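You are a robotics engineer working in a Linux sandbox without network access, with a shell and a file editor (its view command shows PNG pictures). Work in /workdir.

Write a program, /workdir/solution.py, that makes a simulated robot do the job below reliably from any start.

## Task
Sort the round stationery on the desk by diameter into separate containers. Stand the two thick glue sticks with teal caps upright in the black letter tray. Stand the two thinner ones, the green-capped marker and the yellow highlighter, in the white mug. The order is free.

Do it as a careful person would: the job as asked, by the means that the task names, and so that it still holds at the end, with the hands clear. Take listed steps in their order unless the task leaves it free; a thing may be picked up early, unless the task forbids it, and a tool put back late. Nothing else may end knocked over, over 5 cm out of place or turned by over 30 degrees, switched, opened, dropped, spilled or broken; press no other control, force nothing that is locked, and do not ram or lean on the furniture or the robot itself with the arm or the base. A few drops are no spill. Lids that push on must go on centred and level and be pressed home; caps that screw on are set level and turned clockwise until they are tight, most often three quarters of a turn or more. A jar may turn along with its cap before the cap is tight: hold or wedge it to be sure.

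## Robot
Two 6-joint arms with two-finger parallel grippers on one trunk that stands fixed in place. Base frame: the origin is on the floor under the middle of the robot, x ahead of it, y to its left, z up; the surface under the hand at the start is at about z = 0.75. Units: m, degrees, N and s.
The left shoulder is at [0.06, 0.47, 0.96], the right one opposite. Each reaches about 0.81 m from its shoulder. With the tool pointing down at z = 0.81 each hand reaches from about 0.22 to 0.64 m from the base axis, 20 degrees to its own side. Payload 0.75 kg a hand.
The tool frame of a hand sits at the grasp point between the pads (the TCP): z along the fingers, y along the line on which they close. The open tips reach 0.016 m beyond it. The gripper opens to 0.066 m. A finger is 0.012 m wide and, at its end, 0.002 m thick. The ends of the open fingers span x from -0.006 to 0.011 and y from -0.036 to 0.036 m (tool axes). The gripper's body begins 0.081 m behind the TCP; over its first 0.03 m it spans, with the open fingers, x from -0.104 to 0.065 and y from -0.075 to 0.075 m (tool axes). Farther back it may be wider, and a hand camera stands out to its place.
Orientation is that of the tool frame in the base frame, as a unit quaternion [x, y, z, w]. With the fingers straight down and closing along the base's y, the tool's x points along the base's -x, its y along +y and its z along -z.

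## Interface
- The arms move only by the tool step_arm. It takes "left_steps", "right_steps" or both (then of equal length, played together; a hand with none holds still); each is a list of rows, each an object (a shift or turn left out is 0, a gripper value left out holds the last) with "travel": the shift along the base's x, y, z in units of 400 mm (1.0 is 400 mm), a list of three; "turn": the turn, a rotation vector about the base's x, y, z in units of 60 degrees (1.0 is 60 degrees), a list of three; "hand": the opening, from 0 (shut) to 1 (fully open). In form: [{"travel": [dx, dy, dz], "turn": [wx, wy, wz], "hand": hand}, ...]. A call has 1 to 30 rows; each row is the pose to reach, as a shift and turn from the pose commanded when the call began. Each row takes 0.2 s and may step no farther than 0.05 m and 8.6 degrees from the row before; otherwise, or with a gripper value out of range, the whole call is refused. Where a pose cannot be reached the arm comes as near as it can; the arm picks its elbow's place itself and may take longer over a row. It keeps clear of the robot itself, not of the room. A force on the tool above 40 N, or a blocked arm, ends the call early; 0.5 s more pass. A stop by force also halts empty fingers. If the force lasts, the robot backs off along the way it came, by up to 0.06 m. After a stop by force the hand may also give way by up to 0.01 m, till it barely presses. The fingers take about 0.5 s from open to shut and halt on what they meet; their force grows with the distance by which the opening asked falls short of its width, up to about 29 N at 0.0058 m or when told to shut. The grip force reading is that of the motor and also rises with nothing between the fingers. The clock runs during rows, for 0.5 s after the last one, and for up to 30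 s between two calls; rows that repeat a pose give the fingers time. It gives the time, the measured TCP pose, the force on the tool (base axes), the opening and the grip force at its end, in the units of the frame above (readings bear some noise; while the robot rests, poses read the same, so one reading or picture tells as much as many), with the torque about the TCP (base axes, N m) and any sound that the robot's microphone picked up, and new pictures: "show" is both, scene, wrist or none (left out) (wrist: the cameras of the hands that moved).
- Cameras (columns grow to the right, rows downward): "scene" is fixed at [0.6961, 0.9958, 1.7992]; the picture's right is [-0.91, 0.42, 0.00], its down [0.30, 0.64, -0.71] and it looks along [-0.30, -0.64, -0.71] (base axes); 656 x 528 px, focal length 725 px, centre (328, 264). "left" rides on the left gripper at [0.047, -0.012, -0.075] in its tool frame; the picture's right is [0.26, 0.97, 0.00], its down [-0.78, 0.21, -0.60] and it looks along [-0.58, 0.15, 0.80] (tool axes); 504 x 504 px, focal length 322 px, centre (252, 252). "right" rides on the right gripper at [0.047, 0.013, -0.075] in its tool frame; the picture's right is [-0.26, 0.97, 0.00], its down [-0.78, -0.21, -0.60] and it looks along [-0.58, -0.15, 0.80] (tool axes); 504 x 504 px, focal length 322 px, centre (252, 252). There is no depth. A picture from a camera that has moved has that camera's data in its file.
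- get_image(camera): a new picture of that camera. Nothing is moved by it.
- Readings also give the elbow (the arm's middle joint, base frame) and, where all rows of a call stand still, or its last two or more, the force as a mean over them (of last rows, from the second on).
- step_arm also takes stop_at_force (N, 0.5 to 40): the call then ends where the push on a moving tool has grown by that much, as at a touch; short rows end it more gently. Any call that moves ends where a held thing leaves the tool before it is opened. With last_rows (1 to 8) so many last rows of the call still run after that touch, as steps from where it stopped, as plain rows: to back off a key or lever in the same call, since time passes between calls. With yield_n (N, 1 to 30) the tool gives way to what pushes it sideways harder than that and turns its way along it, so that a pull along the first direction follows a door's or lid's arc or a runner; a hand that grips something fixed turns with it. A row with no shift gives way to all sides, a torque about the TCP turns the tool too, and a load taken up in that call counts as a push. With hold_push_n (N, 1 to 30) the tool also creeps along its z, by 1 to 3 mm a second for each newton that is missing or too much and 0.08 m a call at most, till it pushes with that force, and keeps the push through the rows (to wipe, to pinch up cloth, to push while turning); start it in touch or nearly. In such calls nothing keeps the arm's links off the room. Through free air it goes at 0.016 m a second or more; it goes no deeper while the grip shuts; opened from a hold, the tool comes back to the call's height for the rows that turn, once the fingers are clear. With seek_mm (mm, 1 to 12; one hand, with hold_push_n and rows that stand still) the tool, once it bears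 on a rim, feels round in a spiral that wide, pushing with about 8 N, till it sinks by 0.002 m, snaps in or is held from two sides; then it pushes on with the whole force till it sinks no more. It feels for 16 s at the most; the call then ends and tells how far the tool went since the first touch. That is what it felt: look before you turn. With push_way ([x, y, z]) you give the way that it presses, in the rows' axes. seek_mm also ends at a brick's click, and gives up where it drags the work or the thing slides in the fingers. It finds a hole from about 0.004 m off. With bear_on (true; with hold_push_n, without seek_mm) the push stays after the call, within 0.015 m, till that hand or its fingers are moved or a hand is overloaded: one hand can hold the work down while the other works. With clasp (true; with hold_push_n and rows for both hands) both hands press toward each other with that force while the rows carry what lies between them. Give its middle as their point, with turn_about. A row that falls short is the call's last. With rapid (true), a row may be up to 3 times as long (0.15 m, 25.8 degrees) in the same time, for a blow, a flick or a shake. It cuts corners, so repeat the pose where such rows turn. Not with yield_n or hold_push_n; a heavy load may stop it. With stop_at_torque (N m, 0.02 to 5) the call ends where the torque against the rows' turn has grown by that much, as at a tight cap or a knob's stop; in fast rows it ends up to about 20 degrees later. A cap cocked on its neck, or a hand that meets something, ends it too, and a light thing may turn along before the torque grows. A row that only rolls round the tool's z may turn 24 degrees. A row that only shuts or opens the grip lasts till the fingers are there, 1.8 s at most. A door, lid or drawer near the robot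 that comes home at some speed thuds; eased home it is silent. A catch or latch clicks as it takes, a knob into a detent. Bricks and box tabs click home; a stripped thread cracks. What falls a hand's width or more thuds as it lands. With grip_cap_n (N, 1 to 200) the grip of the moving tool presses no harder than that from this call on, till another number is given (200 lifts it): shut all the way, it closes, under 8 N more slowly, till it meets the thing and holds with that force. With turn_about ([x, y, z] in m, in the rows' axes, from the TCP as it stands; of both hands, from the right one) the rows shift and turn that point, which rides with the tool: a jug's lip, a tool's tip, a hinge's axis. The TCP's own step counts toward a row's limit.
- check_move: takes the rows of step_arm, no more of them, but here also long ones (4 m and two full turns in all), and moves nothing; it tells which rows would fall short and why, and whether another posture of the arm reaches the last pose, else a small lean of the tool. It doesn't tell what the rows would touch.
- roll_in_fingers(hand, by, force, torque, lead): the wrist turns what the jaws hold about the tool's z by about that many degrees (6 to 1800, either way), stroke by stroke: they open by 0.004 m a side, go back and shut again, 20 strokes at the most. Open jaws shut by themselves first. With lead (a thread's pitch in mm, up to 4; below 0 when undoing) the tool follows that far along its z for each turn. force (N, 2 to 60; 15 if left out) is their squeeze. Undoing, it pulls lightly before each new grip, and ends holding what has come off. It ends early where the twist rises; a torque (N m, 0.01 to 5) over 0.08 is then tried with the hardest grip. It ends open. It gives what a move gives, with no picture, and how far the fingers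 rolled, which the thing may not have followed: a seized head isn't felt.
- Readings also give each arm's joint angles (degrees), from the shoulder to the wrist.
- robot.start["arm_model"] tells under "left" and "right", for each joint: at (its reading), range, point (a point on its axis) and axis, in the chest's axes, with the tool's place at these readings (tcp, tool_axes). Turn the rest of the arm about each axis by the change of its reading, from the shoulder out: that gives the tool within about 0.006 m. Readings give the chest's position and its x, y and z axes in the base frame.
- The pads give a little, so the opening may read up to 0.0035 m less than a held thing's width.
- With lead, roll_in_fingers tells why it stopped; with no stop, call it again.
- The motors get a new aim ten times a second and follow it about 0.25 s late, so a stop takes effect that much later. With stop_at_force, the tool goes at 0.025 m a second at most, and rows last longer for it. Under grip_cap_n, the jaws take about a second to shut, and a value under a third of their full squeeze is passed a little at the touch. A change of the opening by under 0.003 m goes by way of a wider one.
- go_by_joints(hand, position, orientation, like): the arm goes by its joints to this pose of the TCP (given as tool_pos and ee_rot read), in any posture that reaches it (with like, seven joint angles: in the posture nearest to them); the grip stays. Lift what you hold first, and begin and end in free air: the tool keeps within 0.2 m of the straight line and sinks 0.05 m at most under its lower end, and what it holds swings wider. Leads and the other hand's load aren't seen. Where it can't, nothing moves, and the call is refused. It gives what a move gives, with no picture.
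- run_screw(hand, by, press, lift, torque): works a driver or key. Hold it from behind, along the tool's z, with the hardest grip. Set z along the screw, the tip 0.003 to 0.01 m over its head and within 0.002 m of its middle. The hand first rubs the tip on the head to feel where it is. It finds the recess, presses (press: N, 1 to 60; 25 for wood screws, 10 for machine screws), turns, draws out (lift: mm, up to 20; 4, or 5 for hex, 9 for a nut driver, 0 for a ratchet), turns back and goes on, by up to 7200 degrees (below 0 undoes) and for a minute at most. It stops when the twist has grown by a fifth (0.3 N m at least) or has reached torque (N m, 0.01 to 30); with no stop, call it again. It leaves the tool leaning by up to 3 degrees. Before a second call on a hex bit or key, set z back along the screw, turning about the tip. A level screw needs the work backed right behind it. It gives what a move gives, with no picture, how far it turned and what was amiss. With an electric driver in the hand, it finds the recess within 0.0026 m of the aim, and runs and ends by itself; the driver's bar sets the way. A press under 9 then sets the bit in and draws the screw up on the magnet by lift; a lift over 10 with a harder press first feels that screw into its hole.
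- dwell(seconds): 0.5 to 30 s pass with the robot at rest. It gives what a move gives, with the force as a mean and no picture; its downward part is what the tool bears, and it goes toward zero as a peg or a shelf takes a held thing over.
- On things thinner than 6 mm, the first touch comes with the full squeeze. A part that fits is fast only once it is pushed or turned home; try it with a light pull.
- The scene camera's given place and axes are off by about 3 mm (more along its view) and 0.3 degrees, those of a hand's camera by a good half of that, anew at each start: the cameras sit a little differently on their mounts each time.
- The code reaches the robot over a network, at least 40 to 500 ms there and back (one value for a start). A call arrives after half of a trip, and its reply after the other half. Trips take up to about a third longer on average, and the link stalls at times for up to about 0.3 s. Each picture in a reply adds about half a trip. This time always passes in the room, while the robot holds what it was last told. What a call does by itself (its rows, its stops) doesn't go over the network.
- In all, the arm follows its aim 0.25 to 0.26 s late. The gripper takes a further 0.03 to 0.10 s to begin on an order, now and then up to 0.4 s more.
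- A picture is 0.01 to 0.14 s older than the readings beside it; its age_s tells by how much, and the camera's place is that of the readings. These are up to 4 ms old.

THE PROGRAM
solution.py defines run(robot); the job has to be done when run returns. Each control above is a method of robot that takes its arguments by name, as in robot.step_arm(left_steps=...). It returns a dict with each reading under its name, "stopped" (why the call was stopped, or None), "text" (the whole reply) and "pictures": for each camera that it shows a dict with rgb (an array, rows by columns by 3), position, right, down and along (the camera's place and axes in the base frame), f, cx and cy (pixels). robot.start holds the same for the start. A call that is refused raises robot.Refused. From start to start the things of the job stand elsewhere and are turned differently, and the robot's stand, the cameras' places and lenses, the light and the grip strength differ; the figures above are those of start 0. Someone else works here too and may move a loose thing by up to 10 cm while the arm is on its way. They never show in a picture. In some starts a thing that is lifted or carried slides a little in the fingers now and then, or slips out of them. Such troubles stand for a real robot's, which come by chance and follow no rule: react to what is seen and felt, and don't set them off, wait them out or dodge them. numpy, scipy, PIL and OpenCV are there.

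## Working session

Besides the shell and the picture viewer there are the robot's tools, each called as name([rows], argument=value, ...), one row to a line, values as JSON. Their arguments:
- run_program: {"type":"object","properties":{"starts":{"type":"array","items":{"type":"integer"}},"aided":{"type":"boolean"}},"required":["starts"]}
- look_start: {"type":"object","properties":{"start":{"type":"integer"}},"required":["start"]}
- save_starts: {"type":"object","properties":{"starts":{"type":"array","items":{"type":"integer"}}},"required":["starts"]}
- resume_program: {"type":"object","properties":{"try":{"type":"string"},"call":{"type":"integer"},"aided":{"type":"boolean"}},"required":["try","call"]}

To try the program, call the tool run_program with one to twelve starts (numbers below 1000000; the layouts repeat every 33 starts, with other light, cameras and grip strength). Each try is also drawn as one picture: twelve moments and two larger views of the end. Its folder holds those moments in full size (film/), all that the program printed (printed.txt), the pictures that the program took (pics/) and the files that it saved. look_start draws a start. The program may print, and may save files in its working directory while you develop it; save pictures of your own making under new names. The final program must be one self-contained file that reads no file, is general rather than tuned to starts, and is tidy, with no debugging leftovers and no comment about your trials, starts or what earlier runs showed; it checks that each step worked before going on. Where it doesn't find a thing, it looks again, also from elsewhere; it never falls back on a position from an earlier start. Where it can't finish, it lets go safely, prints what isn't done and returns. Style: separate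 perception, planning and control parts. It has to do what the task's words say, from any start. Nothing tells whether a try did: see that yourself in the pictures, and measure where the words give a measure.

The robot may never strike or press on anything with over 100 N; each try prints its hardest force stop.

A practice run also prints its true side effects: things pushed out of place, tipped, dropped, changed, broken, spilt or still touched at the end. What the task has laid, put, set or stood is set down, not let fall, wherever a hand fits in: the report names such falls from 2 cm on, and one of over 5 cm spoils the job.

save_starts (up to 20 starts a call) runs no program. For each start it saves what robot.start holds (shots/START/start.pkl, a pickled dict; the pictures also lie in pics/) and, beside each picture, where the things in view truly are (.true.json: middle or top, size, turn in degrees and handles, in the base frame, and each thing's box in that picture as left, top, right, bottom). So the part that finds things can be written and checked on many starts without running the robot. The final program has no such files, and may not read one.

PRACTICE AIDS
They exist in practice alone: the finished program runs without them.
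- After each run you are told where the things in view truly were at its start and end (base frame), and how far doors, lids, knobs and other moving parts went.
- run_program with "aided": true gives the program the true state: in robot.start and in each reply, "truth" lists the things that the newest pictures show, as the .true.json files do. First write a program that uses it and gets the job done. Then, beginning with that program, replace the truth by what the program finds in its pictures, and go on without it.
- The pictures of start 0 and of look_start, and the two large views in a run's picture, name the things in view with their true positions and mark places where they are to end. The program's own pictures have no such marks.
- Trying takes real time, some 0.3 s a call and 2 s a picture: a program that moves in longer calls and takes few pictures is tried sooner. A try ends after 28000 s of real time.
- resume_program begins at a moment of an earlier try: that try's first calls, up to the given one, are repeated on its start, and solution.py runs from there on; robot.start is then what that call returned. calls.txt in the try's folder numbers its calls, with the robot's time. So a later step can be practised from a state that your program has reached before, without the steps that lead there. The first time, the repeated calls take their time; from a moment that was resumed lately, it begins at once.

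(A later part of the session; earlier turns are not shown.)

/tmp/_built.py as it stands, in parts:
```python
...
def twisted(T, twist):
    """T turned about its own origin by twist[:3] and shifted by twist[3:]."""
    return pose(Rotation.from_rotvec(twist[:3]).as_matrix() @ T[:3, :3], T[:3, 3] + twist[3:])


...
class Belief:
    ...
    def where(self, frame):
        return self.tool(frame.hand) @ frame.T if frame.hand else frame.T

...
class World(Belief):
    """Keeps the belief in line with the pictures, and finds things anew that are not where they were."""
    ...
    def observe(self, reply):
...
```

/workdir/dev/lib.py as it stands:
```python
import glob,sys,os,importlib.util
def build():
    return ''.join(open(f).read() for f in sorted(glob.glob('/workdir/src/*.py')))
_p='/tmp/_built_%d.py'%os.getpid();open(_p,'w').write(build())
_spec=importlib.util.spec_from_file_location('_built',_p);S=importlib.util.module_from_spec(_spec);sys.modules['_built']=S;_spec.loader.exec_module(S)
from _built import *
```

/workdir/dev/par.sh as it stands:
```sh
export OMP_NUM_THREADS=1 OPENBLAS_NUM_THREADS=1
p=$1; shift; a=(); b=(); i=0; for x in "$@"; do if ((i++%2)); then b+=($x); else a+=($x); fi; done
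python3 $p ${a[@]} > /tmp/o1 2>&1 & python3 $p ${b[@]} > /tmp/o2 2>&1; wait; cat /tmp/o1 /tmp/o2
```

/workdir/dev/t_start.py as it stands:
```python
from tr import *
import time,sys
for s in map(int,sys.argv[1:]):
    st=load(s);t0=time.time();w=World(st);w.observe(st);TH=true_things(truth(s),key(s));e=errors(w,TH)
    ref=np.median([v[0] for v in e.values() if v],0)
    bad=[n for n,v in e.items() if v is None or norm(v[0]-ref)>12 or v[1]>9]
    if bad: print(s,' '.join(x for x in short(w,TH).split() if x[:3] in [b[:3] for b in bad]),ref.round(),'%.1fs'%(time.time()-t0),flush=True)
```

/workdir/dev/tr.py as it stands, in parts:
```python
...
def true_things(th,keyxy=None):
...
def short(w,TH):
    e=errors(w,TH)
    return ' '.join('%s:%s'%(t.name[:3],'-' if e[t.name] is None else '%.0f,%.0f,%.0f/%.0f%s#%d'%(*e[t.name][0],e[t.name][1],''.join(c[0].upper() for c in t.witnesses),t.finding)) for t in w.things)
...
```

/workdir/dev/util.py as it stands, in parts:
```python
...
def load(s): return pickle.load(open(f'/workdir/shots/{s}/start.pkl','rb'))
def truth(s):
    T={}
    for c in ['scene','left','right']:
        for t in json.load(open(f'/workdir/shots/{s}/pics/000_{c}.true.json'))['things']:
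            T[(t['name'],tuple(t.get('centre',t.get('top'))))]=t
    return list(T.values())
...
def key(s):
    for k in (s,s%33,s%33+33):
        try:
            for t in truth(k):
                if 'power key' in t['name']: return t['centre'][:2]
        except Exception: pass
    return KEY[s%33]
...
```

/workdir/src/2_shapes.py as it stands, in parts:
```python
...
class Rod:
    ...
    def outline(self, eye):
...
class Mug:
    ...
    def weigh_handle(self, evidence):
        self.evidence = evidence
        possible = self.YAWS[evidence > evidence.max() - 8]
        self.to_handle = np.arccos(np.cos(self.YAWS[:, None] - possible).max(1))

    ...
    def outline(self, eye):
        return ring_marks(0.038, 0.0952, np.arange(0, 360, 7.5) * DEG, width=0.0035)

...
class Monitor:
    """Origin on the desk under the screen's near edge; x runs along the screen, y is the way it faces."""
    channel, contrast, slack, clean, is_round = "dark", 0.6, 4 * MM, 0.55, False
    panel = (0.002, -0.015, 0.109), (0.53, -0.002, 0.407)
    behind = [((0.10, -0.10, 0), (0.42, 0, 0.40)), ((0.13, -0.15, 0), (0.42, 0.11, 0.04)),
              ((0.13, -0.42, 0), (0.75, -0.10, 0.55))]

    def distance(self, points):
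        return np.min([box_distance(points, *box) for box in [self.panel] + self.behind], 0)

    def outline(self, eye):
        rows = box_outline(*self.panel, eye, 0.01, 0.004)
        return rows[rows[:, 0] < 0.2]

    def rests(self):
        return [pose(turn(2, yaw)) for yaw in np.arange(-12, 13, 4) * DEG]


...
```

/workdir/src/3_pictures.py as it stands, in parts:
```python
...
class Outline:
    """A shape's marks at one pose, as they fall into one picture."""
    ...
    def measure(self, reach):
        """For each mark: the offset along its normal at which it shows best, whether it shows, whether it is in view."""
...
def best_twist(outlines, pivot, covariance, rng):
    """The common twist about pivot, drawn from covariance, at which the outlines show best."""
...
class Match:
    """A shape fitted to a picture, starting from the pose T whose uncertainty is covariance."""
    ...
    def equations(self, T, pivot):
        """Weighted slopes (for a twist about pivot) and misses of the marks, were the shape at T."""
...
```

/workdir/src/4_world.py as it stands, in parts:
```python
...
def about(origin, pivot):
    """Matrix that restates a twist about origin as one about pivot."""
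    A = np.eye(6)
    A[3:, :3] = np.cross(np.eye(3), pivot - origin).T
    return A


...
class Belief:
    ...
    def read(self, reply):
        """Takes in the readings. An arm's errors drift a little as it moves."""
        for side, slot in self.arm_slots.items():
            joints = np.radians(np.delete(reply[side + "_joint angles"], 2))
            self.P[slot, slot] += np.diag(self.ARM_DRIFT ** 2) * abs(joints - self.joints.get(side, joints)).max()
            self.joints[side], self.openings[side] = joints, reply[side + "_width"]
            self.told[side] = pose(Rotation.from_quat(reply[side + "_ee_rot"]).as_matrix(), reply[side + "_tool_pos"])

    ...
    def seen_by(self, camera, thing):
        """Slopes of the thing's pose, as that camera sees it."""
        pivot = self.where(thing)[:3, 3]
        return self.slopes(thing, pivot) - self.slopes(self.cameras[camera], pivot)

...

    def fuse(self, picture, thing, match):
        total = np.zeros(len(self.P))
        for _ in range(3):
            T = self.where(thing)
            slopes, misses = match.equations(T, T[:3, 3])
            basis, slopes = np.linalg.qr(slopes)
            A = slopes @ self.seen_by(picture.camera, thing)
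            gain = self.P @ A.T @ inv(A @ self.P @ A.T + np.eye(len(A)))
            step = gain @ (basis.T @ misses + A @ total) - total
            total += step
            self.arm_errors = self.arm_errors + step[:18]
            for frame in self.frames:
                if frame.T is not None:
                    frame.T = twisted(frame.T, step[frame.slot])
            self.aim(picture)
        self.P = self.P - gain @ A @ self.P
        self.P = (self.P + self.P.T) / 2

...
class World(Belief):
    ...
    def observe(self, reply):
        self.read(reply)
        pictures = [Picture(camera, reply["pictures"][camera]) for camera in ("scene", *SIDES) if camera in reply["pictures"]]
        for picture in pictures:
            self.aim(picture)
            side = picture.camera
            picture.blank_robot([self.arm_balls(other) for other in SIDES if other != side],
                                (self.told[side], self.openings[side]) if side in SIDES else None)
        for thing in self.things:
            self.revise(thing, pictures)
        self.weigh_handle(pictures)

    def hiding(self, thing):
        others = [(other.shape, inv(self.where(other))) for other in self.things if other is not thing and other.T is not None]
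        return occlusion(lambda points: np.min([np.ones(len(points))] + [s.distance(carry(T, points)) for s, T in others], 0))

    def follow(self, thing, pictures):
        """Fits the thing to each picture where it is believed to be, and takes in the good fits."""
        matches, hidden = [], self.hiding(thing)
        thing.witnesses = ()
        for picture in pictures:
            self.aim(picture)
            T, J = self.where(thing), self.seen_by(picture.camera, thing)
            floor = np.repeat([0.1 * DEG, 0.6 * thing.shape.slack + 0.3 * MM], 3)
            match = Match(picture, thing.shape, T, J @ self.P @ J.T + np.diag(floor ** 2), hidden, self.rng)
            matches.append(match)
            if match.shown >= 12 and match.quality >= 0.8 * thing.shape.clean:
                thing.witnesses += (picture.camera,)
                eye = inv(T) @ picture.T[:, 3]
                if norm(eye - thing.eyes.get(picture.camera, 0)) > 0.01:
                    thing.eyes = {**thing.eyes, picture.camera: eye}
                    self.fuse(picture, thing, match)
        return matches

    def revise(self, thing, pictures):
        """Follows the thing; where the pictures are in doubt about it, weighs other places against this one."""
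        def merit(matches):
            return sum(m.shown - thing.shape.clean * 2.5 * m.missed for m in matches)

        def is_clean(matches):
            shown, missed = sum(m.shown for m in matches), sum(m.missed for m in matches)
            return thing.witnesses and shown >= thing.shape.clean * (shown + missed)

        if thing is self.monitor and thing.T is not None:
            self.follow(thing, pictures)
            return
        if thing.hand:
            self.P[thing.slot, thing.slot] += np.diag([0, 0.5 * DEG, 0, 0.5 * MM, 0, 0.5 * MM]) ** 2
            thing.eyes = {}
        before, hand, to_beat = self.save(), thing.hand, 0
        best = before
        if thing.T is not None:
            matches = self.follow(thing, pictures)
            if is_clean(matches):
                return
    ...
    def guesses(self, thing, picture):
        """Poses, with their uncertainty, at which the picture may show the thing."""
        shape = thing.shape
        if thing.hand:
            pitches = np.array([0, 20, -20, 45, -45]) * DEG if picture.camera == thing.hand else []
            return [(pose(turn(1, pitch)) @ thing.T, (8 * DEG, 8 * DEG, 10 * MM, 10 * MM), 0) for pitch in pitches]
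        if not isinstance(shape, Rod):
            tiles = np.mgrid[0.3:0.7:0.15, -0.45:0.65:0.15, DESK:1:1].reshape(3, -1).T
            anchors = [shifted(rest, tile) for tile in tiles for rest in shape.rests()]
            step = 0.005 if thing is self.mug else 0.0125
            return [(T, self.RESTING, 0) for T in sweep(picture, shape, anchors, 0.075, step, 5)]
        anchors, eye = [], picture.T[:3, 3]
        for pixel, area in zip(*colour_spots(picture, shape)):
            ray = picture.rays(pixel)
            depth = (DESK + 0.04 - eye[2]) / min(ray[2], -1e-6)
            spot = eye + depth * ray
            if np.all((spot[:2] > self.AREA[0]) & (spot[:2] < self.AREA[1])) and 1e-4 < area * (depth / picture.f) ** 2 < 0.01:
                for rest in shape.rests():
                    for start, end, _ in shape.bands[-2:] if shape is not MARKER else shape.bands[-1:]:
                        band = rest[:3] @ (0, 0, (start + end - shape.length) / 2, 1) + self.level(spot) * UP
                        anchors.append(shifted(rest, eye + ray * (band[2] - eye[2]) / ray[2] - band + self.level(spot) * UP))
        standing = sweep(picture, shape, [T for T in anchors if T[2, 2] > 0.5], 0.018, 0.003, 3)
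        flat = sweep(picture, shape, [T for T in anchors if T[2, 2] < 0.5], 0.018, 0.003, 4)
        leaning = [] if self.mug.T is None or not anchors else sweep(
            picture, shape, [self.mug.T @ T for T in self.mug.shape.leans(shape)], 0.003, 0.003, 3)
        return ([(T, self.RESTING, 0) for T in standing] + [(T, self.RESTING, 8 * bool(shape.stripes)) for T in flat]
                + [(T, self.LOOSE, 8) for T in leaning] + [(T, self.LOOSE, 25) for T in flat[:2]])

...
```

View /workdir/dev/a.png

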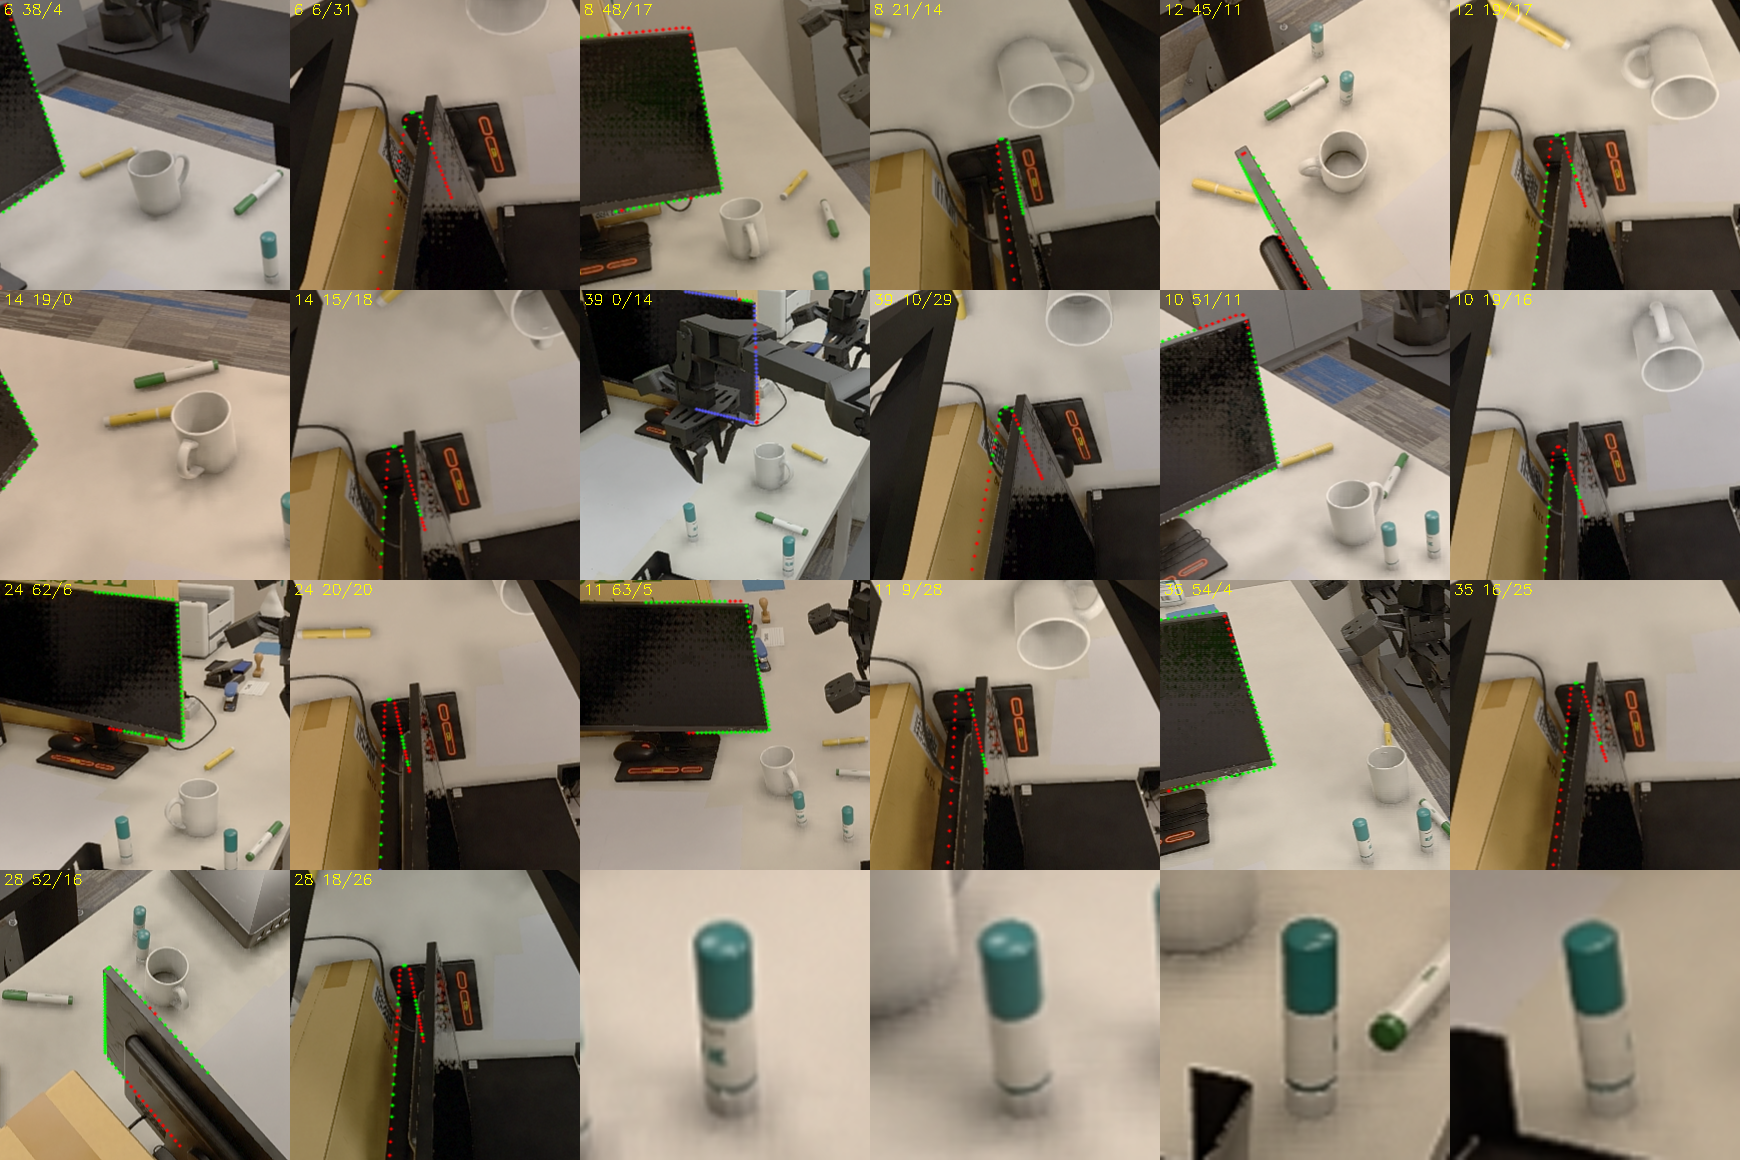

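```bash
cd /workdir/dev; cat >> tr.py <<'E'
def trace(w,names):
    f=w.follow
    def follow(t,pics):
        T=w.where(t);m=f(t,pics)
        if t.name in names: print('   ',t.name,(T[:3,3]/MM).round(),T[:3,2].round(2),'->',(w.where(t)[:3,3]/MM).round(),[(p.camera,x.shown,x.missed) for p,x in zip(pics,m)])
        return m
    w.follow=follow
E
cat > t_tr.py <<'E'
from tr import *
s=int(sys.argv[1]);st=load(s);w=World(st);trace(w,sys.argv[2:]);w.observe(st);print(short(w,true_things(truth(s),key(s))));print([(n,T[:3,3].round(3)) for n,_,T in true_things(truth(s),key(s))])
E
export OMP_NUM_THREADS=1; python3 t_tr.py 24 'first glue stick' | cut -c1-200| head -24; python3 t_tr.py 10 'second glue stick' | cut -c1-400
```

```text
    first glue stick [593. 104. 798.] [0. 0. 1.] -> [594. 103. 798.] [('scene', 30, 0)]
    first glue stick [594. 103. 798.] [-0.  0.  1.] -> [594. 103. 798.] [('left', 0, 30), ('right', 0, 0)]
    first glue stick [391.  77. 798.] [0. 0. 1.] -> [392.  77. 798.] [('scene', 28, 2)]
    first glue stick [392.  77. 798.] [-0.  0.  1.] -> [392.  77. 798.] [('left', 0, 30), ('right', 11, 0)]
    first glue stick [662.  -8. 762.] [-0.5   0.87  0.  ] -> [665. -12. 762.] [('scene', 25, 5)]
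    first glue stick [665. -12. 762.] [-0.53  0.85 -0.  ] -> [665. -12. 762.] [('left', 0, 30), ('right', 0, 0)]
    first glue stick [432. -40. 762.] [-0.34  0.94  0.  ] -> [430. -35. 762.] [('scene', 23, 4)]
    first glue stick [430. -35. 762.] [-0.34  0.94 -0.  ] -> [430. -35. 762.] [('left', 0, 20), ('right', 0, 27)]
    first glue stick [638.  35. 762.] [ 0.5  -0.87  0.  ] -> [636.  36. 762.] [('scene', 23, 7)]
    first glue stick [636.  36. 762.] [ 0.54 -0.84 -0.  ] -> [636.  36. 762.] [('left', 0, 30), ('right', 0, 0)]
    first glue stick [420.  11. 762.] [ 0.17 -0.98  0.  ] -> [416.  10. 762.] [('scene', 17, 7)]
    first glue stick [416.  10. 762.] [ 0.29 -0.96 -0.  ] -> [416.  10. 762.] [('left', 0, 14), ('right', 0, 22)]
    first glue stick [662.  -8. 762.] [-0.5   0.87  0.  ] -> [663.  -9. 768.] [('scene', 30, 0)]
    first glue stick [663.  -9. 768.] [-0.51  0.8  -0.32] -> [663.  -9. 768.] [('left', 0, 30), ('right', 0, 0)]
    first glue stick [432. -40. 762.] [-0.34  0.94  0.  ] -> [433. -43. 765.] [('scene', 25, 0)]
    first glue stick [433. -43. 765.] [-0.31  0.91 -0.26] -> [433. -43. 765.] [('left', 0, 14), ('right', 0, 26)]
    first glue stick [610.  67. 798.] [0. 0. 1.] -> [613.  67. 798.] [('left', 30, 0)]
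    first glue stick [613.  67. 798.] [-0.  0.  1.] -> [613.  67. 798.] [('scene', 9, 21), ('right', 0, 0)]
    first glue stick [398.  52. 798.] [0. 0. 1.] -> [396.  54. 798.] [('left', 30, 0)]
    first glue stick [396.  54. 798.] [-0.  0.  1.] -> [396.  54. 798.] [('scene', 16, 14), ('right', 0, 26)]
    first glue stick [463.  39. 762.] [-0.98  0.17  0.  ] -> [462.  40. 762.] [('left', 23, 7)]
    first glue stick [462.  40. 762.] [-0.99  0.17  0.  ] -> [462.  40. 762.] [('scene', 0, 30), ('right', 0, 30)]
    first glue stick [725.  62. 762.] [-1.  0.  0.] -> [725.  62. 762.] [('left', 16, 14)]
    first glue stick [665.  62. 762.] [1. 0. 0.] -> [665.  62. 762.] [('left', 16, 14)]
    second glue stick [584. -13. 798.] [0. 0. 1.] -> [584. -13. 798.] [('scene', 0, 0)]
    second glue stick [514.  21. 798.] [0. 0. 1.] -> [514.  21. 798.] [('scene', 26, 4)]
    second glue stick [514.  21. 798.] [0. 0. 1.] -> [514.  21. 798.] [('left', 0, 0), ('right', 0, 0)]
    second glue stick [446. -56. 762.] [0.64 0.77 0.  ] -> [447. -54. 762.] [('scene', 30, 0)]
    second glue stick [447. -54. 762.] [ 0.65  0.76 -0.  ] -> [447. -54. 762.] [('left', 0, 0), ('right', 0, 0)]
    second glue stick [521. -92. 762.] [0.64 0.77 0.  ] -> [521. -92. 762.] [('scene', 0, 0)]
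    second glue stick [481. -13. 762.] [-0.64 -0.77  0.  ] -> [483. -11. 762.] [('scene', 23, 7)]
    second glue stick [483. -11. 762.] [-0.64 -0.77 -0.  ] -> [483. -11. 762.] [('left', 0, 0), ('right', 0, 0)]
    second glue stick [559. -47. 762.] [-0.64 -0.77  0.  ] -> [559. -47. 762.] [('scene', 0, 0)]
    second glue stick [446. -56. 762.] [0.64 0.77 0.  ] -> [445. -57. 763.] [('scene', 30, 0)]
    second glue stick [445. -57. 763.] [ 0.64  0.76 -0.13] -> [445. -57. 763.] [('left', 0, 0), ('right', 0, 0)]
    second glue stick [521. -92. 762.] [0.64 0.77 0.  ] -> [521. -92. 762.] [('scene', 0, 0)]
mug:6,1,0/0RS#1 mar:10,-1,-0/0RS#1 hig:11,1,0/2S#1 fir:6,0,-0/0S#1 sec:-63,-76,-37/90S#1 let:6,0,-0/0LS#1 mon:11,3,-0/1RS#1
[('glue stick', array([0.509, 0.022, 0.798])), ('tray', array([0.483, 0.306, 0.75 ])), ('glue stick', array([ 0.578, -0.012,  0.798])), ('marker pen', array([ 0.408, -0.192,  0.759])), ('mug', array([ 0.568, -0.127,  0.75 ])), ('highlighter', array([ 0.487, -0.379,  0.758])), ('monitor', array([ 0.609, -0.265,  0.75 ]))]
```

```bash
cd /workdir; python3 - <<'E'
s=open('src/4_world.py').read()
s=s.replace('''        for thing in self.things:
            self.revise(thing, pictures)
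        self.weigh_handle(pictures)
''','''            if side in SIDES:
                self.align(picture)
        for thing in self.things:
            self.revise(thing, pictures)
        self.weigh_handle(pictures)

    def align(self, picture):
        """Corrects what is known of an arm by fitting all known things at once to its hand's picture.

        If they do not show where they should, it tries again as if nothing were known of that arm."""
        things = [thing for thing in self.things if thing.T is not None and thing.shape.is_round and not thing.hand]
        outlines = [Outline(picture, thing.shape, thing.T, self.hiding(thing)) for thing in things]
        in_view = [(thing, outline) for thing, outline in zip(things, outlines) if outline.measure(1)[2].sum() >= 20]
        slot, pivot = self.arm_slots[picture.camera], picture.T[:3, 3]
        J = self.slopes(self.cameras[picture.camera], pivot)
        for doubt in (0, 1) if len(in_view) > 1 else ():
            P = self.P.copy()
            P[slot, slot] += doubt * np.diag(self.ARM_ERROR ** 2)
            twist = best_twist([outline for _, outline in in_view], pivot, 1.5 * J @ P @ J.T, self.rng)
            matches = [(thing, Match(picture, thing.shape, twisted(thing.T, about(pivot, thing.T[:3, 3]) @ twist),
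                                     np.diag(np.repeat([DEG, 3 * MM], 3) ** 2), self.hiding(thing), self.rng))
                       for thing, _ in in_view]
            good = [(thing, match) for thing, match in matches if match.shown >= 18 and match.quality >= 0.8]
            if len(good) > 1:
                self.P = P
                for thing, match in good:
                    if self.surprise(picture, thing, match) < 40:
                        self.take_in(picture, thing, match)
                return

    def take_in(self, picture, thing, match):
        """Fuses a match, unless that camera has shown the thing from the same place before."""
        eye = inv(self.where(thing)) @ picture.T[:, 3]
        if norm(eye - thing.eyes.get(picture.camera, 0)) > 0.02:
            self.fuse(picture, thing, match)
            thing.eyes = {**thing.eyes, picture.camera: inv(self.where(thing)) @ picture.T[:, 3]}
''')
s=s.replace('''            if match.shown >= 12 and match.quality >= 0.8 * thing.shape.clean:
                thing.witnesses += (picture.camera,)
                eye = inv(T) @ picture.T[:, 3]
                if norm(eye - thing.eyes.get(picture.camera, 0)) > 0.01:
                    thing.eyes = {**thing.eyes, picture.camera: eye}
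                    self.fuse(picture, thing, match)
''','''            if match.shown >= 15 and match.quality >= 0.8 * thing.shape.clean:
                thing.witnesses += (picture.camera,)
                self.take_in(picture, thing, match)
''')
s=s.replace('''    def fuse(self, picture, thing, match):
        total = np.zeros(len(self.P))
        for _ in range(3):
            T = self.where(thing)
            slopes, misses = match.equations(T, T[:3, 3])
            basis, slopes = np.linalg.qr(slopes)
            A = slopes @ self.seen_by(picture.camera, thing)
            gain = self.P @ A.T @ inv(A @ self.P @ A.T + np.eye(len(A)))
            step = gain @ (basis.T @ misses + A @ total) - total
''','''    def equations(self, picture, thing, match):
        """A match as six equations for the states: their slopes, their misses and the misses' inverse covariance."""
        T = self.where(thing)
        slopes, misses = match.equations(T, T[:3, 3])
        basis, slopes = np.linalg.qr(slopes)
        A = slopes @ self.seen_by(picture.camera, thing)
        return A, basis.T @ misses, inv(A @ self.P @ A.T + np.eye(len(A)))

    def surprise(self, picture, thing, match):
        _, misses, weights = self.equations(picture, thing, match)
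        return misses @ weights @ misses

    def fuse(self, picture, thing, match):
        total = np.zeros(len(self.P))
        for _ in range(3):
            A, misses, weights = self.equations(picture, thing, match)
            gain = self.P @ A.T @ weights
            step = gain @ (misses + A @ total) - total
''')
s=s.replace("8 * bool(shape.stripes)","14 * bool(shape.stripes)").replace("(T, self.LOOSE, 25)","(T, self.LOOSE, 28)")
s=s.replace('''        if thing is self.monitor and thing.T is not None:
            self.follow(thing, pictures)
            return
''','''        if thing is self.monitor and len(thing.eyes) > 1:
            return
''')
open('src/4_world.py','w').write(s)
s=open('src/2_shapes.py').read()
s=s.replace('"dark", 0.6, 4 * MM, 0.55, False\n    panel = (0.002, -0.015, 0.109), (0.53, -0.002, 0.407)','"dark", 0.4, 4 * MM, 0.6, False\n    panel = (0.003, -0.015, 0.109), (0.53, -0.002, 0.403)')
open('src/2_shapes.py','w').write(s)
E
cd dev; sed -i "s/w=World(st);w.observe(st)/w=World(st);w.observe({**st,'pictures':{'scene':st['pictures']['scene']}});w.observe(st)/" t_start.py; bash par.sh t_start.py $(seq 0 39)
```

```text
10 mon:5,13,-0/7S#1 [-3.  1. -0.] 10.5s
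12 mon:66,-16,-0/15SR#1 [-1.  0. -0.] 9.5s
14 mon:- [ 1.  5. -0.] 9.7s
18 mon:-4,11,-0/10S#1 [-7. -2.  0.] 10.8s
32 let:- [-2. -2. -0.] 24.3s
1 fir:11,2,-0/0L#2 [-1. -1. -0.] 9.8s
23 sec:-34,90,-37/90S#1 [-6.  8.  0.] 9.6s
33 let:- [-5.  9. -0.] 26.1s
39 mon:105,-56,-0/21R#1 [ 2. -3. -0.] 14.4s
```

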